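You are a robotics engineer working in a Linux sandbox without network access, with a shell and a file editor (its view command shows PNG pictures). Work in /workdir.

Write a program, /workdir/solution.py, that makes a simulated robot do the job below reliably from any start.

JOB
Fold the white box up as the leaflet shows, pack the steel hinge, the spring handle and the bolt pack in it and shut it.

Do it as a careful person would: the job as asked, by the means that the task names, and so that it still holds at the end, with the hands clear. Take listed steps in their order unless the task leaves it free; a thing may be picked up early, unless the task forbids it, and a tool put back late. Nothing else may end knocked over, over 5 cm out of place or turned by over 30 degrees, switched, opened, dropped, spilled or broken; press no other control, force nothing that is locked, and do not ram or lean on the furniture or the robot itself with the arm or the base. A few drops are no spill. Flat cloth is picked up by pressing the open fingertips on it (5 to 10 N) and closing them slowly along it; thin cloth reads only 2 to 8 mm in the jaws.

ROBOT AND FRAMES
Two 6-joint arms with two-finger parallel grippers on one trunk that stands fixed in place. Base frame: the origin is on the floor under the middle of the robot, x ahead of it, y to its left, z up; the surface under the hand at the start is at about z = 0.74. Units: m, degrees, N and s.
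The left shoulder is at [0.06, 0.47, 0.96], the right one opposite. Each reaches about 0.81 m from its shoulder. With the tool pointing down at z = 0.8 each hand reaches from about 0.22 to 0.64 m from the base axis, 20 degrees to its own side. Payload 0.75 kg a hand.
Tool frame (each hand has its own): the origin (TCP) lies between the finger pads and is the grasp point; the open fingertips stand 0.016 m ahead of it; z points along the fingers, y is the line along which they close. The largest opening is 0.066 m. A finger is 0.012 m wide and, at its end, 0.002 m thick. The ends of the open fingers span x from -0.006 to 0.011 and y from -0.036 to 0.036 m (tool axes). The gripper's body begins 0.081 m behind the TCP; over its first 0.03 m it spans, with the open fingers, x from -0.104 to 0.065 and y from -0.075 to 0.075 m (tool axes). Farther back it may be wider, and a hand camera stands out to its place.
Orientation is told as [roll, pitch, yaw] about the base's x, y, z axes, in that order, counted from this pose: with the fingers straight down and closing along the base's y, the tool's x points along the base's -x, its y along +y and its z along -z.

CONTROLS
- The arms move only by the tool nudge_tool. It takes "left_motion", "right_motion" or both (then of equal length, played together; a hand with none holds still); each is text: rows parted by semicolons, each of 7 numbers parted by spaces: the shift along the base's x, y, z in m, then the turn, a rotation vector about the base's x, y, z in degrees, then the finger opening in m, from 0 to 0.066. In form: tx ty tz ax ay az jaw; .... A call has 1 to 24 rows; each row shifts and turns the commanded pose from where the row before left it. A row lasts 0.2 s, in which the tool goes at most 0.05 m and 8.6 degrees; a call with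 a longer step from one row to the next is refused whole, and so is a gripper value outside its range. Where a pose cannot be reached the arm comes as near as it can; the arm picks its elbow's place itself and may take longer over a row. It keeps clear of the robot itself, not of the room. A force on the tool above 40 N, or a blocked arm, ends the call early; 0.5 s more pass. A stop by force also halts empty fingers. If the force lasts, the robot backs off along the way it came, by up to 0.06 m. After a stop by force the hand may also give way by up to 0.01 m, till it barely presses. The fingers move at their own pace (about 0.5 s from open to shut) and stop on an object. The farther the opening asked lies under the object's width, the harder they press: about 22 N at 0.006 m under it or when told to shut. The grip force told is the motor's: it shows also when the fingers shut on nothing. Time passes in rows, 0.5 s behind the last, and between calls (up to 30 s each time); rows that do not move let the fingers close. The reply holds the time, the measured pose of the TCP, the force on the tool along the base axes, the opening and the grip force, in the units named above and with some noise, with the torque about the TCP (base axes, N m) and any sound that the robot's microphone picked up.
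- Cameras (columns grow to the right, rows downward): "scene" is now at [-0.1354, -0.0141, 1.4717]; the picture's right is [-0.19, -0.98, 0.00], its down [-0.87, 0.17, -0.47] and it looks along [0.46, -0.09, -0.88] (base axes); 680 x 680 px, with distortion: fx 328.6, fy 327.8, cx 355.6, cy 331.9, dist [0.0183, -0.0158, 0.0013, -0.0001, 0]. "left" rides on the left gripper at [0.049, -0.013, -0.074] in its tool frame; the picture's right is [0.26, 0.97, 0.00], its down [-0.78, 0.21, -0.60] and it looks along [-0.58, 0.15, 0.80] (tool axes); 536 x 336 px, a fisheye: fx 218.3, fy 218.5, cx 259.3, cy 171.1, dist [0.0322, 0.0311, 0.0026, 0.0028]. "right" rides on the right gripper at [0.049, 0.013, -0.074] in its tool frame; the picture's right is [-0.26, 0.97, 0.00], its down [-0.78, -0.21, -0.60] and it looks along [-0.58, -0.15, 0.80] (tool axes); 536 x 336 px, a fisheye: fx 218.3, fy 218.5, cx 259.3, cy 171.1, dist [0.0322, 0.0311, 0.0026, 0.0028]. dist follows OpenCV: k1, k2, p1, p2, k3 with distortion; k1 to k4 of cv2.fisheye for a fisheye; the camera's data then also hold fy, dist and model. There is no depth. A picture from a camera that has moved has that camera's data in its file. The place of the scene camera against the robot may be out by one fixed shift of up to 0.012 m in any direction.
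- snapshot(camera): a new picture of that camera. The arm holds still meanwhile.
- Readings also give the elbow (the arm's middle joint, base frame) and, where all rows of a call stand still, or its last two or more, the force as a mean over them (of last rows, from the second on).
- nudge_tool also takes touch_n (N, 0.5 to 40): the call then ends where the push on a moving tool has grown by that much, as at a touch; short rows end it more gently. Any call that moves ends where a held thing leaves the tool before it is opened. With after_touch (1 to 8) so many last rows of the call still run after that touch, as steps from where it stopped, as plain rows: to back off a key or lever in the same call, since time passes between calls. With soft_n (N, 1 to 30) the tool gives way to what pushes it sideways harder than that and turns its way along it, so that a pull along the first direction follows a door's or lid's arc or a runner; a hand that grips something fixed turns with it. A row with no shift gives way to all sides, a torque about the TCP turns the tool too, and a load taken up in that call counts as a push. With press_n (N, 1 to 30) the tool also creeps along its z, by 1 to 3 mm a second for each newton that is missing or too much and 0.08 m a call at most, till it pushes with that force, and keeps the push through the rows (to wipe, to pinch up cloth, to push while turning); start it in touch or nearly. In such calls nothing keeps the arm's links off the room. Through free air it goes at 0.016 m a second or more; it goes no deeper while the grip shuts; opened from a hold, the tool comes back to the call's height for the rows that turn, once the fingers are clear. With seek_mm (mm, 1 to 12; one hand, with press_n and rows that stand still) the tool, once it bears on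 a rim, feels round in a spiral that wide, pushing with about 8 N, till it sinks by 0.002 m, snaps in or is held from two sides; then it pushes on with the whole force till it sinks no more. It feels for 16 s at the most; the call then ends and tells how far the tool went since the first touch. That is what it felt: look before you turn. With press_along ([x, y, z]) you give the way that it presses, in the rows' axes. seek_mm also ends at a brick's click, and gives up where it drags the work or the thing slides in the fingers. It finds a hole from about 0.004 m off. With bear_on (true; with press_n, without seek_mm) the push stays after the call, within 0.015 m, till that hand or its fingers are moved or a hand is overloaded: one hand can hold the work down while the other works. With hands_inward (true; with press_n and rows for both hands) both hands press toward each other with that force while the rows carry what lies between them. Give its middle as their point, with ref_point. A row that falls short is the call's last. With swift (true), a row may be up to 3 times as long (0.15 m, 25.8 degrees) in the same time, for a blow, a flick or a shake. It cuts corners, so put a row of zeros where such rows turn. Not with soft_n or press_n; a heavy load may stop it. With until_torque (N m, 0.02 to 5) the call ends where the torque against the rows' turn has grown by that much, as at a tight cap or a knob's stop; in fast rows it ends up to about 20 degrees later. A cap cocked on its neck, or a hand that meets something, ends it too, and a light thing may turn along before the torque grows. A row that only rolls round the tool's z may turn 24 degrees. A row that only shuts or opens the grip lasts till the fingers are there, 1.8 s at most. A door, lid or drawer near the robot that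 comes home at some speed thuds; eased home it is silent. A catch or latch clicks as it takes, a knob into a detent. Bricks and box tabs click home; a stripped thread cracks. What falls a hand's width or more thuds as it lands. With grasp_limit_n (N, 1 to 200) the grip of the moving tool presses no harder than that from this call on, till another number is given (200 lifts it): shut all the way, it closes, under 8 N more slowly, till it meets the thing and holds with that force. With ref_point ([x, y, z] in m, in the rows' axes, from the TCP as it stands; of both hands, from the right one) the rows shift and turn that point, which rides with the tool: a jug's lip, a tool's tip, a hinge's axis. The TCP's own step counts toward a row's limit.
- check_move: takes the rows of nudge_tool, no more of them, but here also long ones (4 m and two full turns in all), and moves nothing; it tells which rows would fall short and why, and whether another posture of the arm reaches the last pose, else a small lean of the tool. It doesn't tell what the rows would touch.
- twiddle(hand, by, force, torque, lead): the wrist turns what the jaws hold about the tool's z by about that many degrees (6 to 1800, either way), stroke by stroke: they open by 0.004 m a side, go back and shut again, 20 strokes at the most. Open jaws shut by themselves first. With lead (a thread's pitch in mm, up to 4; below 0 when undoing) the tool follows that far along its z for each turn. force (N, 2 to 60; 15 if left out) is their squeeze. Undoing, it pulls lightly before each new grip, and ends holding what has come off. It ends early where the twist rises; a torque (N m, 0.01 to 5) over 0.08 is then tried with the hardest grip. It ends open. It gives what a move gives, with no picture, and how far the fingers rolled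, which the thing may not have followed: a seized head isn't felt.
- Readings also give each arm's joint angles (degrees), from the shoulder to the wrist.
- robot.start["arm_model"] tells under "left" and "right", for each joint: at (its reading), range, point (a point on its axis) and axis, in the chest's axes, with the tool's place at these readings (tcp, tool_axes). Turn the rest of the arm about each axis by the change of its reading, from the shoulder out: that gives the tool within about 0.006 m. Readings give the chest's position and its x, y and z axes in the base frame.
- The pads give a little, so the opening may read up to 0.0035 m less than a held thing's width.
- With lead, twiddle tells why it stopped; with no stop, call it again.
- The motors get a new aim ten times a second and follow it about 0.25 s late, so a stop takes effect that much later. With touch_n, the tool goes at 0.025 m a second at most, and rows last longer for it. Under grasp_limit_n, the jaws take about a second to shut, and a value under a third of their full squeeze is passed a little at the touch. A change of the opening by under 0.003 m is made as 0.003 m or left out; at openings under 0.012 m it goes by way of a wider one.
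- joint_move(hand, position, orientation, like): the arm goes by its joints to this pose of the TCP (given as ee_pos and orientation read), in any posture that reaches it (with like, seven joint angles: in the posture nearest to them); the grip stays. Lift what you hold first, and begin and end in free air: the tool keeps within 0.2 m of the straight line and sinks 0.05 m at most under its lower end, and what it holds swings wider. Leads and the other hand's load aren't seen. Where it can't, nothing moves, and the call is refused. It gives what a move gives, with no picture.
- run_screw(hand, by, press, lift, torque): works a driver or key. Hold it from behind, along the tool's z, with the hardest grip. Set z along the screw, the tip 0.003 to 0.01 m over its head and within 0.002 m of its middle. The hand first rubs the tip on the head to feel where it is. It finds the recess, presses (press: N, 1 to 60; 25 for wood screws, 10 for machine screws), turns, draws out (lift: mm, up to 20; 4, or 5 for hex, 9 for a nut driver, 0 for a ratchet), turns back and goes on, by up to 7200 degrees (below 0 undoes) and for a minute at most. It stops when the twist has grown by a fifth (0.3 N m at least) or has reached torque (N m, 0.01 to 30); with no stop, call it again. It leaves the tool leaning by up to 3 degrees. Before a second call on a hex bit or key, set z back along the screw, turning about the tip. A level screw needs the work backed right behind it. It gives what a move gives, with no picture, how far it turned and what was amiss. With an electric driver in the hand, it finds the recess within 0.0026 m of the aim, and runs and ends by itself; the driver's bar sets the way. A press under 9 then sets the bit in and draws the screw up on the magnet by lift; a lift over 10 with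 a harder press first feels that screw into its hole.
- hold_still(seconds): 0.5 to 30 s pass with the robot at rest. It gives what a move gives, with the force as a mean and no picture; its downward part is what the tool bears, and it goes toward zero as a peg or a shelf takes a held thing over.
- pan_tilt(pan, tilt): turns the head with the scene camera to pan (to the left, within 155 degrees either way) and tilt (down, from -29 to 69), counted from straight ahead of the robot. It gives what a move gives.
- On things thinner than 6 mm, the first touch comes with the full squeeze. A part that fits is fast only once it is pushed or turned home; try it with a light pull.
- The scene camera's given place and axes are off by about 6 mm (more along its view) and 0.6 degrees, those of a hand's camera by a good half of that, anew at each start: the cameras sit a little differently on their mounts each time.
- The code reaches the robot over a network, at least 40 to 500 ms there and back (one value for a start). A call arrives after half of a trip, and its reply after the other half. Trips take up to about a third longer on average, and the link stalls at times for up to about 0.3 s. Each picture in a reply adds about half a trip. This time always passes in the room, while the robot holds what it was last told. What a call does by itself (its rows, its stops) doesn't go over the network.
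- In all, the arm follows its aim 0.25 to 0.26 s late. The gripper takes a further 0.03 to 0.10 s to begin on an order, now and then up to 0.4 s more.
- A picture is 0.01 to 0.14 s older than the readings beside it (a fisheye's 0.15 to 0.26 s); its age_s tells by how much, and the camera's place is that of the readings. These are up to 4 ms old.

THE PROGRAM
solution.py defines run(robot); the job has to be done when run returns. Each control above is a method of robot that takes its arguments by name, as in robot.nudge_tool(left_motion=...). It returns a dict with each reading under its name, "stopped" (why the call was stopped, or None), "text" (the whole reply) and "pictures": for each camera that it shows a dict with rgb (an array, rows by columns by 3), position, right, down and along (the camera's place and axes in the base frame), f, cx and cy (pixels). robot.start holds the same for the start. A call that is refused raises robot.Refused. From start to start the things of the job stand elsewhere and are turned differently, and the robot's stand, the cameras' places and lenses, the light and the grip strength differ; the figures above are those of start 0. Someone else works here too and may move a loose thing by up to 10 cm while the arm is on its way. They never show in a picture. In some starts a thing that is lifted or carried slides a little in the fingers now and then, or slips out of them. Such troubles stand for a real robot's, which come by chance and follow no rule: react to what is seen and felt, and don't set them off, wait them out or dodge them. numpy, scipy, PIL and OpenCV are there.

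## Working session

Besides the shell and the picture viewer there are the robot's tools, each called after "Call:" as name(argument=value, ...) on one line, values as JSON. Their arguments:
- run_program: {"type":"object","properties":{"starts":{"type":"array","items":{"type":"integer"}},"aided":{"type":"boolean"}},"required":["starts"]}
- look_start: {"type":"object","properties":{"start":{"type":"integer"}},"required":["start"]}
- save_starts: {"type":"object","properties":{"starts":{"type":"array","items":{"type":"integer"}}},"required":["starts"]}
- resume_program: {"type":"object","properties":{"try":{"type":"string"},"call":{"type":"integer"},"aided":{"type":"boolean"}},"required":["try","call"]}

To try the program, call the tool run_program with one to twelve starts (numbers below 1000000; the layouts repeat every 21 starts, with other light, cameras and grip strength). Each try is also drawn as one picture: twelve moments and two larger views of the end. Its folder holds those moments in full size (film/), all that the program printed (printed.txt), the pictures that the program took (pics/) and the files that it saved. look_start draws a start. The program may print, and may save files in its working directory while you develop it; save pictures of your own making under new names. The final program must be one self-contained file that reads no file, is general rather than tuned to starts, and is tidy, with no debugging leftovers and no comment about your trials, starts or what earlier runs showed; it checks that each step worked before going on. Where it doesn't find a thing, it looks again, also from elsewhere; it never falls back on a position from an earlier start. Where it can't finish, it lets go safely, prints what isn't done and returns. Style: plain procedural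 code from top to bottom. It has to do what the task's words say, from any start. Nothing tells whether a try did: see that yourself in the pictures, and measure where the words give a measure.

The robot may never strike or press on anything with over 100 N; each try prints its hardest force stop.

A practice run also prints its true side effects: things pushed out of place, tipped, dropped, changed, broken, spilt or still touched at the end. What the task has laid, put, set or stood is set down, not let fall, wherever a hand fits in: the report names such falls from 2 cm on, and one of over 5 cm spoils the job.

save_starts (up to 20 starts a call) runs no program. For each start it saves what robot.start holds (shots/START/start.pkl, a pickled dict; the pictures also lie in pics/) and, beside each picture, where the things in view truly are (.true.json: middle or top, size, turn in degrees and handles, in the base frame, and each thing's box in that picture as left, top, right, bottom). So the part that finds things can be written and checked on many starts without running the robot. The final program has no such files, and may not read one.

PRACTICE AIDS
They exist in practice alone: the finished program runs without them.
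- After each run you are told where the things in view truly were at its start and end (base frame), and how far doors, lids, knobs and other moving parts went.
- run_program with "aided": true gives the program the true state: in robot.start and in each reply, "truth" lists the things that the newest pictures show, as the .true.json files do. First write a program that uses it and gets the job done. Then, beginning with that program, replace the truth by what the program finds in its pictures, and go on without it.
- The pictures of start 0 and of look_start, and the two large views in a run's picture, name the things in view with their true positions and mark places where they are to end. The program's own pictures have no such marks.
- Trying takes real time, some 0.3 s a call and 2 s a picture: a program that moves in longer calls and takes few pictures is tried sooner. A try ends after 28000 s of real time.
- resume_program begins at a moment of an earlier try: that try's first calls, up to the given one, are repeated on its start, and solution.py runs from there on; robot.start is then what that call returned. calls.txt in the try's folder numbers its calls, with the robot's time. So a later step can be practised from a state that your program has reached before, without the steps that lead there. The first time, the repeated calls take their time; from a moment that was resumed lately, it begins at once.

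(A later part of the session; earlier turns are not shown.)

```bash
cd /workdir/dev; cat a_kin.py; cat z_run.py; cat dbg2.py; cat mk2.py
```

```text
"""Fold a flat roll-front mailer box with two arms, pack three parts in it and shut it.

Places on the box are in mm, in its own axes: x toward the front wall, y toward the near side, z up.
Places on the table are in m, as (along, across): along its near edge and away from that edge.
A pose is (TCP, tool axes, finger opening).
"""
import re
from itertools import chain, product

import cv2
import numpy as np
from scipy.ndimage import map_coordinates
from scipy.optimize import least_squares
from scipy.spatial import cKDTree
from scipy.spatial.distance import cdist
from scipy.spatial.transform import Rotation

HANDS = ('left', 'right')
SHOULDER = {'left': np.array([0.06, 0.47, 0.96]), 'right': np.array([0.06, -0.47, 0.96])}
UPPER_ARM, FOREARM, WRIST, TIP = 0.306, 0.300, 0.200, 0.016
ELBOW_CRANK, SHOULDER_END = 11.31, 69.7
OPEN = 66
TABLE = 0.74
DECK_FRONT, DECK_TOP = 0.18, 0.833
FINGERS_DOWN = np.diag([-1.0, 1.0, -1.0])
DOWN = [0, 0, -1]
UP = np.array([0, 0, 1.0])

# Degrees by which the soft joints trail their command and rest beyond it.
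FRICTION = np.array([0.07, 0.80, 0.45, 0.25, 0.30, 0.15])
SAG = {'left': np.array([0, 1.15, 0.8, 0, 0.05, 0]), 'right': np.array([0, 0.85, 0.25, 0, 0.1, 0])}

# The robot, its latest reply, and all that has been measured so far.
S = {}


# ---------------------------------------------------------------- geometry and kinematics

def cos(deg):
    return np.cos(np.radians(deg))


def sin(deg):
    return np.sin(np.radians(deg))


def heading_of(v):
    return np.degrees(np.arctan2(v[1], v[0]))


def wrap(deg, period=360):
    return (deg + period / 2) % period - period / 2


def unit(v):
    return v / np.linalg.norm(v, axis=-1, keepdims=True)


def rot(axis, deg):
    x, y, z = axis
    cross = np.array([[0, -z, y], [z, 0, -x], [-y, x, 0]])
    return np.eye(3) + sin(deg) * cross + (1 - cos(deg)) * cross @ cross


def rx(deg):
    c, s = cos(deg), sin(deg)
    return np.array([[1, 0, 0], [0, c, -s], [0, s, c]])


def ry(deg):
    c, s = cos(deg), sin(deg)
    return np.array([[c, 0, s], [0, 1, 0], [-s, 0, c]])


def rz(deg):
    c, s = cos(deg), sin(deg)
    return np.array([[c, -s, 0], [s, c, 0], [0, 0, 1]])


def on_table(along, across, height=0.0):
    """Base coordinates of places on the table, which stands at 45 degrees to the robot."""
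    return np.stack(np.broadcast_arrays((along + across) * cos(45), (along - across) * cos(45), TABLE + height), -1)


def table_place(point):
    return (point[..., 0] + point[..., 1]) * cos(45), (point[..., 0] - point[..., 1]) * cos(45)


def links(hand, q):
    """Elbow, wrist, tool axes, and the axes of the four joints that gravity loads."""
    side = 1 if hand == 'right' else -1
    waist = rz(side * q[0])
    elbow = SHOULDER[hand] + UPPER_ARM * waist @ ry(q[1] + ELBOW_CRANK)[:, 2]
    forearm = waist @ ry(q[1] + q[2] - 90) @ rx(side * q[3])
    flange = forearm @ ry(q[4]) @ rx(side * q[5])
    axes = np.array([waist[:, 1], waist[:, 1], side * forearm[:, 0], forearm[:, 1]])
    return elbow, elbow + FOREARM * forearm[:, 0], flange[:, ::-1] * [-1, 1, 1], axes


def forward(hand, q):
    _, wrist, axes, _ = links(hand, q)
    return wrist + WRIST * axes[:, 2], axes


def inverse(hand, tcp, axes):
    side = 1 if hand == 'right' else -1
    wrist = tcp - WRIST * axes[:, 2] - SHOULDER[hand]
    far = min(np.linalg.norm(wrist), UPPER_ARM + FOREARM - 1e-4)
    at_shoulder = np.degrees(np.arccos((UPPER_ARM ** 2 + far ** 2 - FOREARM ** 2) / (2 * UPPER_ARM * far)))
    at_elbow = np.degrees(np.arccos((UPPER_ARM ** 2 + FOREARM ** 2 - far ** 2) / (2 * UPPER_ARM * FOREARM)))
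    upper = heading_of((wrist[2], np.hypot(*wrist[:2]))) - at_shoulder
    m = (rz(heading_of(wrist)) @ ry(upper + 90 - at_elbow)).T @ (axes[:, ::-1] * [1, 1, -1])
    return np.array([side * heading_of(wrist), upper - ELBOW_CRANK, 180 + ELBOW_CRANK - at_elbow,
                     side * heading_of((-m[2, 0], m[1, 0])), np.degrees(np.arccos(np.clip(m[0, 0], -1, 1))),
                     side * heading_of((m[0, 2], m[0, 1]))])


def gravity(hand, q):
    """The torque (N m) of the arm's own weight on its second to fifth joints."""
    elbow, wrist, axes, joint_axes = links(hand, q)
    shoulder = SHOULDER[hand]
    grip = 8.8 * 0.08 * axes[:, 2]
    fore = grip + (8.8 + 7.8 / 2) * (wrist - elbow)
    upper = fore + (8.8 + 7.8 + 7.8 / 2) * (elbow - shoulder)
    levers = np.array([upper, fore, grip, grip])
    return levers[:, 0] * joint_axes[:, 1] - levers[:, 1] * joint_axes[:, 0]


def joint_error(errors, load):
    """True less read joint angles, from an arm's offsets and its give under that load."""
    return errors[:6] + np.r_[0, errors[6:10] * load, 0]


def reading(hand):
    axes = Rotation.from_euler('xyz', S['reply'][hand + '_orientation'], degrees=True).as_matrix() @ FINGERS_DOWN
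    return np.array(S['reply'][hand + '_ee_pos'], float), axes


def opening(hand):
    return 1000 * S['reply'][hand + '_opening']


def true_joints(hand):
    q = inverse(hand, *reading(hand))
    return q + joint_error(S['errors'][hand], gravity(hand, q))


def actual(hand):
    return forward(hand, true_joints(hand))


def ease(hand, pose):
    """How far (in mm, or their like in degrees) a pose lies inside what the arm does well."""
    q = inverse(hand, *pose[:2])
    far = np.linalg.norm(pose[0] - WRIST * pose[1][:, 2] - SHOULDER[hand])
    return min(1000 * (UPPER_ARM + FOREARM - far), 2 * (SHOULDER_END - 0.7 - q[1]), 120 - abs(q[3]), 2 * (q[4] - 12), 2 * (118 - q[4]),
               168 - abs(q[5]))


def balls(hand, q, jaw):
    """Middles and radii of balls that cover the gripper and the forearm."""
    elbow, wrist, axes, _ = links(hand, q)
    finger = ((1, 12, 4), (5, -5, 8), (9, -25, 12), (14, -45, 16), (18, -65, 20))
    parts = [(0, side * (jaw / 2 + out), z, radius) for side in (-1, 1) for out, z, radius in finger]
    parts += [(0, y, -97, 22) for y in (-55, -28, 0, 28, 55)]
    parts += [(52, 13 if hand == 'right' else -13, -81, 23), (30, 0, -90, 12), (-80, 0, -110, 30),
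              (-50, 0, -130, 20), (0, 0, -130, 30), (0, 0, -165, 30), (0, 0, -200, 35)]
    parts = np.array(parts) / 1000
    middles = wrist + (parts[:, :3] + WRIST * UP) @ axes.T
    return np.r_[middles, np.linspace(wrist, elbow, 11)[1:]], np.r_[parts[:, 3], [0.035] * 10]


# ---------------------------------------------------------------- poses

def tool_axes(toward, lean, closing):
    """Fingers that lean with their tips toward a heading and, before leaning, close along another."""
    return rot((sin(toward), -cos(toward), 0), lean) @ rz(closing - 90) @ FINGERS_DOWN


def tips_at(point, axes, jaw):
    return point - TIP * axes[:, 2], axes, jaw


def box_point(point):
    middle, heading = S['box']
    return middle + np.asarray(point, float) @ rz(heading).T / 1000


def in_box_axes(point):
    middle, heading = S['box']
    return (point - middle) @ rz(heading) * 1000


def at(x, y, z, lean, closing, jaw=0, finger=0):
    """The fingertips' middle, or the tip on one side of the tool's y, at a place on the box."""
    heading = S['box'][1]
    axes = tool_axes(heading + heading_of(lean), np.hypot(*lean), heading + closing)
    return tips_at(box_point((x, y, z)) - finger * jaw / 2000 * axes[:, 1], axes, jaw)


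def pointing(point, along, closing, jaw=0):
    """The fingertips at a place on the box, pointing and closing along two directions in its axes."""
    return tips_at(box_point(point), rz(S['box'][1]) @ np.c_[np.cross(closing, along), closing, along], jaw)


def shifted(pose, by):
    return (pose[0] + rz(S['box'][1]) @ by / 1000,) + pose[1:]


def swung(pose, point, axis, deg):
    """The pose swung about a line of the box."""
    pivot, turn = box_point(point), rot(rz(S['box'][1]) @ axis, deg)
    return pivot + turn @ (pose[0] - pivot), turn @ pose[1], pose[2]


def between(a, b, part):
    turn = Rotation.from_matrix(b[1] @ a[1].T).as_rotvec()
    return a[0] + (b[0] - a[0]) * part, Rotation.from_rotvec(turn * part).as_matrix() @ a[1], b[2]


def steps_between(a, b, step, turn):
    angle = np.degrees(Rotation.from_matrix(b[1] @ a[1].T).magnitude())
    return max(1, int(np.ceil(max(1000 * np.linalg.norm(b[0] - a[0]) / step, angle / turn) - 1e-6)))


# ---------------------------------------------------------------- motion

def command(hand, pose):
    """What to tell the arm so that it truly comes to the pose."""
    q = inverse(hand, *pose[:2])
    q = q - joint_error(S['errors'][hand], gravity(hand, q)) - SAG[hand] + FRICTION * S['way'][hand]
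    q[1] = min(q[1], SHOULDER_END)
    return forward(hand, q) + (pose[2],)


def take_stock(hand):
    """Go on from where the arm is, as it does itself after a stop."""
    S['way'][hand] = np.zeros(6)
    S['aim'][hand] = actual(hand) + (S['aim'][hand][2],)
    S['told'][hand] = command(hand, S['aim'][hand])


def settle(hand):
    """In free air, command a pose outright, so that the rows again count from a known one."""
    tcp, axes = actual(hand)
    S['way'][hand] = np.zeros(6)
    S['aim'][hand] = tcp + 0.003 * UP, axes, S['aim'][hand][2]
    told = S['told'][hand] = command(hand, S['aim'][hand])
    angles = Rotation.from_matrix(told[1] @ FINGERS_DOWN).as_euler('xyz', degrees=True)
    S['reply'] = S['robot'].joint_move(hand=hand, position=told[0].tolist(), orientation=angles.tolist(),
                                       like=list(S['reply'][hand + '_joint angles']))


def plan_rows(paths, step, turn):
    """The commands, row by row, that lead the hands along their paths, each with its waypoint's number."""
    rows, before = [], {hand: S['told'][hand] for hand in paths}
    for k in range(max(map(len, paths.values()))):
        legs = {hand: (S['aim'][hand], path[min(k, len(path) - 1)]) for hand, path in paths.items()}
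        count = max(steps_between(a, b, step, turn) for a, b in legs.values())
        for i in range(1, count + 1):
            after = {}
            for hand, (a, b) in legs.items():
                pose = between(a, b, i / count)
                travel = inverse(hand, *pose[:2]) - inverse(hand, *S['aim'][hand][:2])
                S['way'][hand] = np.clip(S['way'][hand] + travel / 0.15, -1, 1)
                S['aim'][hand] = pose
                after[hand] = command(hand, pose)
            parts = max(steps_between(before[hand], after[hand], 49, 8.5) for hand in paths)
            rows += [(k, {hand: between(before[hand], after[hand], j / parts) for hand in paths})
                     for j in range(1, parts + 1)]
            before = after
    return rows


def row_text(hand, pose):
    tcp, axes, _ = S['told'][hand]
    S['told'][hand] = pose
    turn = Rotation.from_matrix(pose[1] @ axes.T).as_rotvec(degrees=True)
    return ' '.join('%.6f' % v for v in (*(pose[0] - tcp), *turn, pose[2] / 1000))


def move(left=None, right=None, step=30, turn=7, rest=0, **options):
    """Lead one hand or both to a pose, or through a list of poses, by step mm and turn degrees a row."""
    paths = {hand: path if isinstance(path, list) else [path] for hand, path in zip(HANDS, (left, right)) if path}
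    rows = plan_rows(paths, step, turn)
    rows += rows[-1:] * rest
    for first in range(0, len(rows), 24):
        batch = rows[first:first + 24]
        motions = {hand + '_motion': '; '.join(row_text(hand, row[hand]) for _, row in batch) for hand in paths}
        reply = S['reply'] = S['robot'].nudge_tool(**motions, **options)
        S['heard'] += re.findall(r'heard: (.*)', reply['text'])
        ended = re.search(r'(stopped in|out of reach.*?) row (\d+)', reply['text'])
        if not reply['stopped'] and not ended:
            continue
        for hand in paths:
            take_stock(hand)
        if reply['stopped'] and 'left the tool' not in reply['text']:
            raise RuntimeError(reply['stopped'])
        done = batch[min(int(ended.group(2)), len(batch)) - 1][0]
        remaining = {hand: path[min(done, len(path) - 1):] for hand, path in paths.items()}
        if not reply['stopped']:
            if any(np.linalg.norm(path[0][0] - actual(hand)[0]) > 0.02 for hand, path in remaining.items()):
                raise RuntimeError('a pose was out of reach')
            remaining = {hand: path[1:] for hand, path in remaining.items()}
        if any(remaining.values()):
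            move(**remaining, step=step, turn=turn, rest=rest, **options)
        return


def go(**goals):
    """Travel evenly in the joints, and no lower than the line between both ends."""
    paths = {}
    for hand, goal in goals.items():
        start = S['aim'][hand]
        q0, q1 = inverse(hand, *start[:2]), inverse(hand, *goal[:2])
        paths[hand] = []
        for part in np.linspace(0, 1, int(np.abs(q1 - q0).max() / 15) + 2)[1:-1]:
            tcp, axes = forward(hand, q0 + (q1 - q0) * part)
            tcp[2] = max(tcp[2], start[0][2] + (goal[0][2] - start[0][2]) * part)
            paths[hand].append((tcp, axes, goal[2]))
        paths[hand].append(goal)
    move(**paths, step=40, turn=8)


def move_hand(hand, path, **options):
    move(**{hand: path}, **options)


def set_jaw(hand, jaw):
    move_hand(hand, S['aim'][hand][:2] + (jaw,), rest=3 if jaw == 0 else 2)


def servo(hand, path):
    """Follow a path against a light load, making up for the arm's give."""
    extra, most = np.zeros(3), np.array([0.012, 0.012, 0.005])
    for pose in path:
        move_hand(hand, (pose[0] + extra,) + pose[1:], step=6)
        lag = pose[0] - actual(hand)[0]
        if np.linalg.norm(lag) > 0.024:
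            raise RuntimeError('the hand is held up')
        extra = np.clip(extra + 0.7 * lag, -most, most)


def wait(seconds):
    S['reply'] = S['robot'].hold_still(seconds=seconds)


def feel_down(hand, path, force=2):
    """Follow a path to a little above a surface, then sink till the hand bears on it."""
    move_hand(hand, path, step=12)
    move_hand(hand, path[-1], rest=10, press_n=force, press_along=DOWN)


def hold_down(hand, pose, force):
    """From above, press the fingertips on the card at the pose and keep up the push; the card creeps along with them."""
    move_hand(hand, [shifted(pose, 20 * UP), pose], step=12)
    before = actual(hand)[0]
    move_hand(hand, pose, rest=3, press_n=force, press_along=DOWN, bear_on=True)
    S['box'] = S['box'][0] + 0.8 * (actual(hand)[0] - before) * (1, 1, 0), S['box'][1]


def lift_off(hand, by):
    move_hand(hand, shifted(S['aim'][hand], by), step=15)
    settle(hand)


# ---------------------------------------------------------------- the job

STEPS = [('measure the blank', first_survey), ('clear the way', clear_the_way), ('bring the blank to the edge', tow),
         ('measure the blank there', second_survey), ('raise the far side', raise_far_side),
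         ('raise the near side', raise_near_side), ('fold the front ears in', fold_front_ears),
         ('fold the back ears in', fold_back_ears), ('crease the inner wall', crease_inner_wall),
         ('raise the front wall', raise_front_wall), ('roll the inner wall over', roll_front),
         ('raise the back wall', raise_back_wall), ('fold the wings', crease_wings), ('fold the flap', crease_flap),
         ('pack the parts', pack), ('tuck the wings in', tuck_wings),
         ('tuck the flap in', tuck_flap), ('press the lid shut', press_lid)]


def given_place(picture):
    u, _, v = np.linalg.svd([picture['right'], picture['down'], picture['along']])
    return u @ v, np.array(picture['position'], float)


def begin(robot):
    S.clear()
    S.update(robot=robot, reply=robot.start, heard=[], told={}, aim={}, way={}, wood={}, parts={}, missed=[], surveys=[],
             errors={'left': np.zeros(16), 'right': np.zeros(16), 'scene': np.zeros(6)},
             mount={'scene': given_place(robot.start['pictures']['scene'])},
             box=(on_table(0.1, 0.4), 45.0), folds=dict.fromkeys(PANELS, 0.0), end=0.64, anchored=False)
    for hand in HANDS:
        (tcp, tool), (axes, eye) = reading(hand), given_place(robot.start['pictures'][hand])
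        S['mount'][hand] = axes @ tool, (eye - tcp) @ tool
        S['aim'][hand] = tcp, tool, OPEN
    for hand in HANDS:
        settle(hand)


def carry_out(task, step):
    """Try a step until its own check says that it has worked."""
    for _ in range(3):
        try:
            if step():
                return True
            print(f'It did not yet work to {task}.')
        except (RuntimeError, S['robot'].Refused) as trouble:
            print(f'Trouble while trying to {task}: {trouble}')
        let_go()
    return False


def run(robot):
    begin(robot)
    for number, (task, step) in enumerate(STEPS):
        if not carry_out(task, step):
            print('Not done:', '; '.join(task for task, _ in STEPS[number:]))
            return
    print('The box is folded, packed and shut.')


import pickle, base64, traceback, time
T = {}; LOG = []; STATES = {}; D = {'calls': 0}
SHORT = {'right side': 'RS', 'left side': 'LS', 'right front ear': 'RF', 'left front ear': 'LF', 'right back ear': 'RB', 'left back ear': 'LB', 'front wall': 'FW', 'wall top': 'WT', 'inner wall': 'IW', 'back wall': 'BW', 'lid': 'LID', 'left lid wing': 'LW', 'right lid wing': 'RW', 'lid flap': 'FL'}
MINE = dict(zip(['near side', 'far side', 'near front ear', 'far front ear', 'near back ear', 'far back ear', 'front wall', 'wall top', 'inner wall', 'back wall', 'lid', 'far wing', 'near wing', 'flap'], SHORT.values()))
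def fmt(v, f='%.0f'): return ','.join(f % x for x in np.ravel(v))
def light(): return {k: v for k, v in S.items() if k not in ('robot', 'reply', 'surveys')}
def slim(r): return {k: v for k, v in r.items() if k not in ('pictures', 'text', 'truth', 'arm_model')}
class Proxy:
    def __init__(s, r): s.r = r; s.start = r.start; s.Refused = r.Refused
    def __getattr__(s, k):
        def f(**kw):
            rep = getattr(s.r, k)(**kw); D['calls'] += 1
            for t in rep.get('truth', []): T[t['name'].replace('white box ', '')] = t
            D['fresh'] = [t['name'].replace('white box ', '') for t in rep.get('truth', [])]
            if k == 'snapshot': LOG.append({'snap': kw['camera'], 'n': D['calls'], 'step': D.get('step'), 'pic': rep['pictures'][kw['camera']], 'rep': slim(S['reply']), 'T': dict(T), 'S': pickle.dumps(light())})
            else:
                odd = [l[:160] for l in rep['text'].split('\n') if l and not l.startswith(('clock', 'left_', 'right_', 'chest', 'head', 'stops so far')) and 'joints allow' not in l]
                if odd: print('   !!', D['calls'], odd)
            return rep
        return f
def true_box():
    t = T['white box']; return np.array([*t['centre'][:2], 0.74]), wrap(t['yaw'] - 90.0)
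def tstate():
    if 'white box' not in T: return ''
    c, a = true_box()
    return 's%.0f n%.0f a%.0f%s ' % (*(1000 * np.array(table_place(c))), a, ' TILT%s' % T['white box']['tilt'] if T['white box']['tilt'] else '') + ' '.join('%s%.0f' % (v, T[k]['now']) for k, v in SHORT.items() if k in T and abs(T[k]['now']) > 1.5)
def hook(name, after):
    f = globals()[name]
    def g(*a, **k):
        r = f(*a, **k); after(r, *a, **k); return r
    globals()[name] = g
TRUE = {n: k for n, v in MINE.items() for k, w in SHORT.items() if v == w}
def on_look(r, *scans, **k):
    e = ''; notes = []
    if 'white box' in T:
        off = offset_from(true_box())
        if D['step'] in ('first_survey', 'clear_the_way', 'tow', 'second_survey'): S['base'] = off
        e = fmt(off - S['base'])
        if CHEAT and np.abs(off - S['base']).max() > 6:
            c, a = true_box(); S['box'] = c + on_table(*S['base'][:2] / 1000) - on_table(0, 0), a + S['base'][2]; e += ' BADBOX'
    for n in [n for sc in scans for n in sc]:
        t = T.get(TRUE[n], {}).get('now'); bad = t is not None and abs(max(t, 0) - S['folds'][n]) > 13 and TRUE[n] in D['fresh'] and not (n == 'flap' and D['step'] in ('tuck_flap', 'press_lid'))
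        if len(scans[0].get(n, 'xx')) == 1: continue
        notes.append('%s~%.0f%s' % (MINE[n], S['folds'][n], '(BAD)' if bad else ''))
        if bad and CHEAT: S['folds'][n] = t
    line = '%3d look %s %s %s | %s' % (D['calls'], r['camera'][0], e, ' '.join(notes), tstate())
    if line[4:] != D.get('lastlook'): print(line)
    D['lastlook'] = line[4:]
def on_move(r, left=None, right=None, **k):
    s = '%3d   %s' % (D['calls'], tstate())
    for h, p in zip(HANDS, (left, right)):
        if p:
            tcp, R = actual(h); a = S['box'][1]
            s += ' | %s %s e %s F %s j%.0f L%.0f' % (h[0], fmt(in_box_axes(tcp + TIP * R[:, 2])), fmt(rz(-a) @ (tcp - S['aim'][h][0]) * 1000), fmt(rz(-a) @ S['reply'][h + '_contact_force']), opening(h), np.degrees(np.arcsin((rz(-a) @ R[:, 2])[0])))
    D.setdefault('trace', []).append(s)
def on_cal(r):
    S['base'] = offset_from(true_box()) if 'white box' in T else 0
    print('    cal views', [len(seen) for _, seen in S['surveys']], 'base', fmt(S['base'], '%.1f'), 'edge %.3f' % S.get('edge', 0))
def on_carry(r, name, hand, turn, lean, goal, *a):
    style = (turn, lean)
    t = T.get(name); print('%3d carry %s %s %s to %s' % (D['calls'], name, hand, style, fmt(1000 * np.array(table_place(goal[0])))), 'was off ' + fmt((np.array(t['centre'][:2]) - goal[0][:2]) * 1000) if t else '')
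hook('look', on_look); hook('move', on_move); hook('calibrate', on_cal); hook('carry_part', on_carry)
_print = print
def print(*a):
    t = ' '.join(map(str, a))
    if any(k in t for k in ('BAD', 'of reach', 'Trouble', 'did not', 'FAILED', 'end ', 'Error', 'stopped', 'thud', 'While')): _print(t[:230].replace('(the readings are from after the stop); the commanded pose is now the measured one', ''))
    D.setdefault('trace', []).append('## ' + ' '.join(map(str, a)))
def run(robot):
    robot = Proxy(robot); names = [f.__name__ for _, f in STEPS]; todo = STAGES or names
    try:
        if RESUME:
            S.update(pickle.loads(base64.b64decode(RESUME[1][min(RESUME[1], key=lambda c: abs(c - robot.start['clock']))]))); D['calls'] = S.pop('calls'); S.update(robot=robot, reply=robot.start, surveys=[]); S.setdefault('missed', [])
            todo = STAGES or names[names.index(RESUME[0]):]
        else: begin(robot)
        for name in todo:
            STATES[name] = pickle.dumps(dict(light(), calls=D['calls'])); D['step'] = name; print('==', name, D['calls'])
            if not carry_out(name, globals()[name]): print('FAILED', name); break
        STATES['end'] = pickle.dumps(dict(light(), calls=D['calls']))
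    except Exception: print(traceback.format_exc()[-900:])
    print('end', D['calls'], tstate(), ' '.join(S['heard']))
    pickle.dump(LOG, open('log.pkl', 'wb')); pickle.dump(STATES, open('states.pkl', 'wb')); open('trace.txt', 'w').write('\n'.join(D.get('trace', [])))
    if not RESUME: pickle.dump([(b, [({k: v for k, v in view.items() if not (isinstance(v, np.ndarray) and v.ndim == 2)}, m) for view, m in seen]) for b, seen in S['surveys']], open('surveys.pkl', 'wb'))

def on_front(r): print('%3d front %s | %s' % (D['calls'], [S['folds'][k] for k in ('front wall', 'wall top', 'inner wall')], tstate()) + ('' if abs(r[0] - T['front wall']['now']) < 15 and abs(r[1] - T['wall top']['now']) < 20 else ' BAD'))
hook('measure_front', on_front)
#!/usr/bin/env python3
"""mk2.py [-r RUN[@call],RUN.. STAGE] [-t stage,stage] [-f final] [-x extra.py]"""
import sys,pickle,base64,glob,py_compile,argparse
a=argparse.ArgumentParser();a.add_argument('-r',nargs=2);a.add_argument('-t');a.add_argument('-f',action='store_true');a.add_argument('-x');a.add_argument('-c',action='store_true');a=a.parse_args()
src=''.join(open('/workdir/dev/'+f).read() for f in ['a_kin.py','b_see.py','c_job.py','d_fold.py','z_run.py']+([a.x] if a.x else [])+([] if a.f else ['dbg2.py']))
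if not a.f:
    res=None
    if a.r:
        res=(a.r[1],{})
        for run in a.r[0].split(','):
            run,_,call=run.partition('@'); d=sorted(glob.glob('/workdir/runs/%s*'%run))[0]
            if call: st=pickle.dumps(dict(pickle.loads([e for e in pickle.load(open(d+'/log.pkl','rb')) if e['n']==int(call)][0]['S']),calls=int(call)))
            else:
                sts=pickle.load(open(d+'/states.pkl','rb')); st=sts[a.r[1]] if a.r[1] in sts else sts['end']
            n=pickle.loads(st)['calls']; clock=[float(l.split()[1]) for l in open(d+'/calls.txt') if l.split()[0]==str(n)][0]
            res[1][clock]=base64.b64encode(st).decode(); print('try',d.split('/')[-1],'call',n,clock)
    src+='\nCHEAT = %r'%a.c
    src+='\nRESUME = %r\nSTAGES = %r\n'%(res,a.t.split(',') if a.t else None)
open('/workdir/solution.py','w').write(src); py_compile.compile('/workdir/solution.py',doraise=True)
```

```bash
cd /workdir/dev; cat c_job.py
```

```text
# ---------------------------------------------------------------- looking

STANDBY = {'left': tips_at(np.array([0.30, 0.31, 0.96]), tool_axes(-33, 10, 57), OPEN),
           'right': tips_at(np.array([0.30, -0.39, 0.98]), tool_axes(18, 15, 108), OPEN)}

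# Survey views: the place on the blank to look at, then which way, how far and how rolled the hand leans.
FIRST_SURVEY = {'left': [((110, 0), 0, 30, 0), ((110, 0), -25, 35, -35), ((110, 0), 20, 35, 40), ((130, 30), -10, 20, 10)],
                'right': [((60, 0), 0, 30, 0), ((60, 0), -20, 20, -50), ((60, 0), 0, 5, -90), ((80, 0), 30, 20, 50)]}
SECOND_SURVEY = {'left': [((60, 0), 20, 30, -20), ((60, 20), 0, 0, -45), ((60, 20), 0, 12, 45), ((100, 0), -50, 45, 45),
                          ((40, -30), -35, 30, 105), ((40, 0), 0, 0, 125)],
                 'right': [((0, -60), 50, 42, 10), ((20, -60), -45, 38, 0), ((20, -30), 0, 28, -90), ((-60, -40), 0, 0, -125),
                           ((-60, -20), 0, 5, 20), ((-60, -30), 0, 0, 130)]}


def room(hand, pose, points=()):
    """How far (mm) the hand stays from the robot's deck, from the leaflet behind the table and from given points."""
    middles, radii = balls(hand, inverse(hand, *pose[:2]), pose[2])
    along, across = table_place(middles)
    gaps = [np.hypot(np.maximum(middles[:, 0] - DECK_FRONT, 0), np.maximum(middles[:, 2] - DECK_TOP, 0)),
            np.where(along < 0.42, 0.9 * (0.63 + 0.45 * (middles[:, 2] - TABLE) - across), 1),
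            np.where(radii > 0.0165, middles[:, 2] - TABLE, 1)]
    if len(points):
        gaps.append(cdist(middles, points).min(1))
    return 1000 * (np.min(gaps, 0) - radii).min()


def viewpoint(hand, target, side, lean, roll, height=0.12):
    """A pose from which the hand's camera sees the target, drawn back as far as the arm's reach needs."""
    toward = heading_of(target - SHOULDER[hand])
    axes = tool_axes(toward + side, lean, toward + 90 + roll)
    tcp, _, _ = tips_at(target - axes[:, 2] * height / cos(lean), axes, OPEN)
    wrist = tcp - WRIST * axes[:, 2] - SHOULDER[hand]
    return tcp - unit(wrist * (1, 1, 0)) * max(np.linalg.norm(wrist) - 0.57, 0) * 1.1, axes, OPEN


def view_from(hand, pose):
    go(**{hand: pose})
    wait(0.5)
    return take(hand)


def stand_by(*hands):
    go(**{hand: STANDBY[hand] for hand in hands})


def let_go():
    """Open both hands, draw them back along their fingers, raise them and put them out of the way."""
    S['anchored'] = False
    for hand in HANDS:
        take_stock(hand)
        tcp, axes, jaw = S['aim'][hand]
        if np.linalg.norm(tcp - STANDBY[hand][0]) > 0.05:
            jaw = min(OPEN, max(jaw, opening(hand) + 15))
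            back = tcp - 0.06 * axes[:, 2]
            high = back + UP * np.clip(TABLE + 0.12 - back[2], 0, 0.12)
            for pose in ((tcp, axes, jaw), (back, axes, jaw), (high, axes, jaw)):
                try:
                    move_hand(hand, pose, step=12, rest=1)
                except RuntimeError as trouble:
                    print('While drawing back:', trouble)
        settle(hand)
        stand_by(hand)


def views_of(target):
    """Views of a place: from the head, again with the arms out of the way, then from each hand in turn."""
    yield take('scene')
    let_go()
    yield take('scene')
    for hand in HANDS:
        view = view_from(hand, viewpoint(hand, target, 0, 25, 0, 0.26))
        stand_by(hand)
        yield view


def look(*scans, turn=30):
    """Find the box anew. Each scan gives ranges for some folds; their angles are measured together."""
    unsure = hanging_on(name for scan in scans for name in scan)
    sure = [number for number in NUMBER.values() if number not in unsure]
    for view in views_of(S['box'][0]):
        guesses = [S['box']] + [seek_box(view, S['box'], 150, turn, rim_share) for rim_share in (0.4, 0.15)]
        box, _, _, share = max((fit_box(view, guess, sure) for guess in guesses), key=lambda fit: fit[3])
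        if share > (0.45 if view['camera'] == 'scene' else 0.6):
            S['box'] = box
            for scan in scans:
                S['folds'].update(scan_folds(view, scan))
            return view
    raise RuntimeError('the box was not found')


def approach(**poses):
    """Bring the hands near their work, and make sure that the box still lies where it did."""
    go(**poses)
    view = take('scene')
    frames = panel_frames(level_frame(S['box']), S['folds'])
    (panels, *_), sought = match_outline(view, frames, ALL_PANELS, 3)
    if sought > 30 and len(panels) < 0.4 * sought:
        raise RuntimeError('the box has been moved')


def offset_from(box):
    """How far the box lies from that place: in mm along and across the table, and in degrees."""
    return np.r_[1000 * np.array(table_place(S['box'][0] - box[0])), wrap(S['box'][1] - box[1])]


def survey(aims):
    """Picture the flat blank from several postures of each arm, and calibrate if it lay still meanwhile."""
    view = look()
    before, seen = S['box'], [(view, match_blank(view))]
    for hand in HANDS:
        for (x, y), side, lean, roll in aims[hand]:
            pose = viewpoint(hand, box_point((x, y, 0)), side, lean, roll)
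            if ease(hand, pose) > 0 and room(hand, pose) > 10:
                view = view_from(hand, pose)
                seen.append((view, match_blank(view)))
        stand_by(hand)
    look()
    seen = [(view, matches) for view, matches in seen if matches]
    cameras = [view['camera'] for view, _ in seen]
    if np.abs(offset_from(before)).max() > 2.5 or 'scene' not in cameras or min(map(cameras.count, HANDS)) < 2:
        return False
    S['surveys'].append((before, seen))
    calibrate()
    for hand in HANDS:
        settle(hand)
    return True


def first_survey():
    stand_by(*HANDS)
    look(turn=90)
    return survey(FIRST_SURVEY)


def second_survey():
    return survey(SECOND_SURVEY)


# ---------------------------------------------------------------- carrying the parts

# For each grip: its width, the widest opening before it (mm), and how far askew (degrees) the fingers may close.
GRIPS = {'spring handle': (22, OPEN, 40), 'steel hinge': (16, 44, 30), 'bolt pack': (40, OPEN, 20), 'leaves': (46, OPEN, 10)}
LEANS, MOST_TILT = range(0, 53, 4), 28


def find_part(name, *views):
    """Where a part lies, on the table or on the card, in these views or else in new ones."""
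    for view in chain(views, views_of(S['parts'].get(name, (on_table(0.38, 0.4),))[0])):
        place = seek_part(view, name, on_table(0.3, 0.42), 300)
        if place:
            S['parts'][name] = place
            return place
    raise RuntimeError(f'the {name} was not found')


def grip_for(name):
    """Where its knuckle gave no hold, the hinge may lie upturned; then it is taken by its leaves."""
    missed = sum(np.linalg.norm(place - S['parts'][name][0]) < 0.03 for place in S['missed'])
    return GRIPS['leaves' if name == 'steel hinge' and missed % 2 else name]


def grip(middle, heading, lean, jaw, height=0, back=0):
    """The hand round a part that lies along a heading, leaning that way; so many mm higher and farther back."""
    axes = rz(heading) @ ry(-lean) @ FINGERS_DOWN
    tcp = middle - axes @ (0.004, 0, 0.006)
    lowest = min((axes @ (x, 0, TIP))[2] for x in (-0.001, 0.009))
    tcp[2] = TABLE - lowest + (height + 1) / 1000
    return tcp - back / 1000 * axes[:, 2], axes, jaw


def box_edges(box):
    return placed(panel_frames(level_frame(box), S['folds']), EDGE_PANEL, EDGE_POINT)


def plan_carry(name, goals):
    """The best hand, turn against the part, leans at both ends and goal for carrying it, and the least room (mm) left."""
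    def margin(hand, place, lean, jaw):
        low, middle, high = (grip(*place, lean, jaw, height) for height in (0, 20, 100))
        least = min(ease(hand, low), ease(hand, high), 15)
        return least if least < -20 else min(least, room(hand, low, points) + 4, room(hand, middle, points) + 4)

    (middle, heading), (width, _, askew) = S['parts'][name], grip_for(name)
    others = [part_corners(other, place) for other, place in S['parts'].items() if other != name]
    points = np.concatenate([box_edges(S['box'])] + others)
    points = points[points[:, 2] > TABLE + 0.02]
    turns = [flip + skew for flip in (0, 180) for skew in range(-40, 41, 10) if abs(skew) <= askew]
    plans = []
    for hand in HANDS:
        ends = [(margin(hand, goal, lean, width + 6), rank, lean, goal) for rank, goal in enumerate(goals[hand]) for lean in LEANS]
        for turn, lean in product(turns, LEANS):
            first = margin(hand, (middle, heading + turn), lean, min(OPEN, width + 24))
            for last, rank, end_lean, goal in ends if first > -30 else ():
                if 0 <= lean - end_lean <= MOST_TILT:
                    cost = 0.1 * lean + 0.25 * (lean - end_lean) + 0.3 * abs(wrap(turn, 180)) + 0.5 * rank
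                    plans.append((min(first, last) + (first + last) / 2 - cost, hand, turn, (lean, end_lean), goal, min(first, last)))
    return max(plans, key=lambda plan: plan[0], default=(0, None, 0, None, None, -np.inf))[1:]


def carry_part(name, hand, turn, leans, goal, floor, over):
    """Pick a part up, carry it so many mm over the table and set it down on a floor of that height.

    Where the hand leans less at the goal, the part's far end comes down first, and the part swivels between the pads.
    """
    def holding():
        return width - 8 < opening(hand) < width + 20

    (width, widest, _), (middle, heading), (lean, end_lean) = grip_for(name), S['parts'][name], leans
    above = grip(middle, heading + turn, lean, OPEN, 25, 95)
    seen = seek_part(view_from(hand, above), name, middle, 20)
    if seen and np.linalg.norm(seen[0] - middle) < 0.02 and abs(wrap(seen[1] - heading, 180)) < 15:
        middle, heading = seen[0], heading + wrap(seen[1] - heading, 180)
    else:
        stand_by(hand)
        if np.linalg.norm(find_part(name)[0] - middle) > 0.005:
            return
        go(**{hand: above})
    source, dip = (middle, heading + turn), PARTS[name][0] / 2 * sin(lean - end_lean)
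    jaw = min(widest, width + 26 + abs(wrap(turn, 180)) / 2)
    feel_down(hand, [grip(*source, lean, jaw, 13, back) for back in (50, 0)])
    set_jaw(hand, 0)
    low, height = actual(hand)[0][2], over + dip
    if holding():
        lift_off(hand, 20 * UP)
    if holding():
        move_hand(hand, grip(*source, lean, 0, height), step=15)
        height += height - 1000 * (actual(hand)[0][2] - low)
        move_hand(hand, grip(*source, lean, 0, height), step=15)
        go(**{hand: grip(*goal, end_lean, 0, height)})
        S['parts'][name] = goal
    else:
        S['missed'].append(middle)
        goal, end_lean = source, lean
    if opening(hand) > 1.5:
        feel_down(hand, [grip(*goal, end_lean, 0, floor + 13)], 2 + dip / 6)
    set_jaw(hand, min(OPEN, max(width, opening(hand)) + 10))
    tcp, axes, jaw = S['aim'][hand]
    back = 0.04 * axes[:, 2]
    move_hand(hand, [(tcp + 0.03 * UP - back / 4, axes, jaw), (tcp + 0.08 * UP - back, axes, jaw)], step=15)
    settle(hand)
    stand_by(hand)


def work_places():
    """Where the box is to lie: for its first side, for its second, and for all the rest."""
    return [(on_table(along, S['edge'] + across), heading)
            for along, across, heading in ((0.26, 0.058, 51), (0.31, 0.072, 48), (0.275, 0.068, 78))]


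def blend(a, b, part):
    return a[0] + (b[0] - a[0]) * part, a[1] + (b[1] - a[1]) * part


def swept_by_work():
    """Points of the table that the blank will pass over, or the hand that lifts its far side."""
    stops = [S['box']] + work_places()
    points = [box_edges(blend(a, b, part))[::2] for a, b in zip(stops, stops[1:]) for part in np.linspace(0, 1, 7)]
    reach = np.stack(np.broadcast_arrays(*np.mgrid[-110:30:15, -235:-140:15], 0), -1).reshape(-1, 3)
    return np.concatenate(points + [stops[1][0] + reach @ rz(stops[1][1]).T / 1000])


def clearance(name, middles, headings, tree):
    """How far (mm) a part at each of these places would lie from the nearest of the points."""
    length, width = PARTS[name][:2]
    axis = np.stack([cos(headings), sin(headings)], -1) * (length - 0.6 * width) / 2000
    return 1000 * np.min([tree.query(middles[..., :2] + k * axis)[0] for k in (-1, -0.5, 0, 0.5, 1)], 0) - width / 2


def free_places(name, view, swept, enough):
    """For each hand, the free places on the table where it best reaches the part again; enough mm of room will do."""
    table = on_table(*np.mgrid[0.05:0.8:0.005, 0.15:0.7:0.005])
    taken = sample(~(view['wood'] & view['clear']), project(view, table)) > 0.7
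    taken &= np.linalg.norm(table - S['parts'][name][0], axis=-1) > 0.065
    along, across = table_place(table)
    taken |= (along < 0.13) | (along > S['end']) | (across < S['edge']) | (across > 0.64)
    tree = cKDTree(np.r_[table[taken], swept][:, :2])
    spots, places = table[::2, ::2][~taken[::2, ::2]], {hand: [] for hand in HANDS}
    for hand in HANDS:
        away = (spots - SHOULDER[hand])[:, :2]
        headings = heading_of(away.T)
        free = clearance(name, spots, headings, tree)
        worth = np.minimum(free, enough) - 150 * np.maximum(np.linalg.norm(away, axis=1) - 0.58, 0)
        worth[free < 14] = -np.inf
        while worth.max() > -np.inf and len(places[hand]) < 6:
            best = worth.argmax()
            places[hand] += [(spots[best], headings[best] + turn) for turn in (0, 180)]
            worth[np.linalg.norm(spots - spots[best], axis=1) < 0.045] = -np.inf
    return places


def clear_the_way():
    """Set aside those parts that lie where the box is to be folded."""
    for _ in range(10):
        view = look()
        measure_table(view)
        swept = swept_by_work()
        tree = cKDTree(swept[:, :2])
        in_way = [name for name in PARTS if clearance(name, *find_part(name, view), tree) < 12]
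        if not in_way:
            return True
        plans = [(name, *plan_carry(name, free_places(name, view, swept, 32))) for name in in_way]
        *plan, least = max(plans, key=lambda plan: min(plan[-1], 5))
        if least < -5:
            raise RuntimeError(f'the {plan[0]} is out of reach')
        carry_part(*plan, 0, 30)
    return False
```

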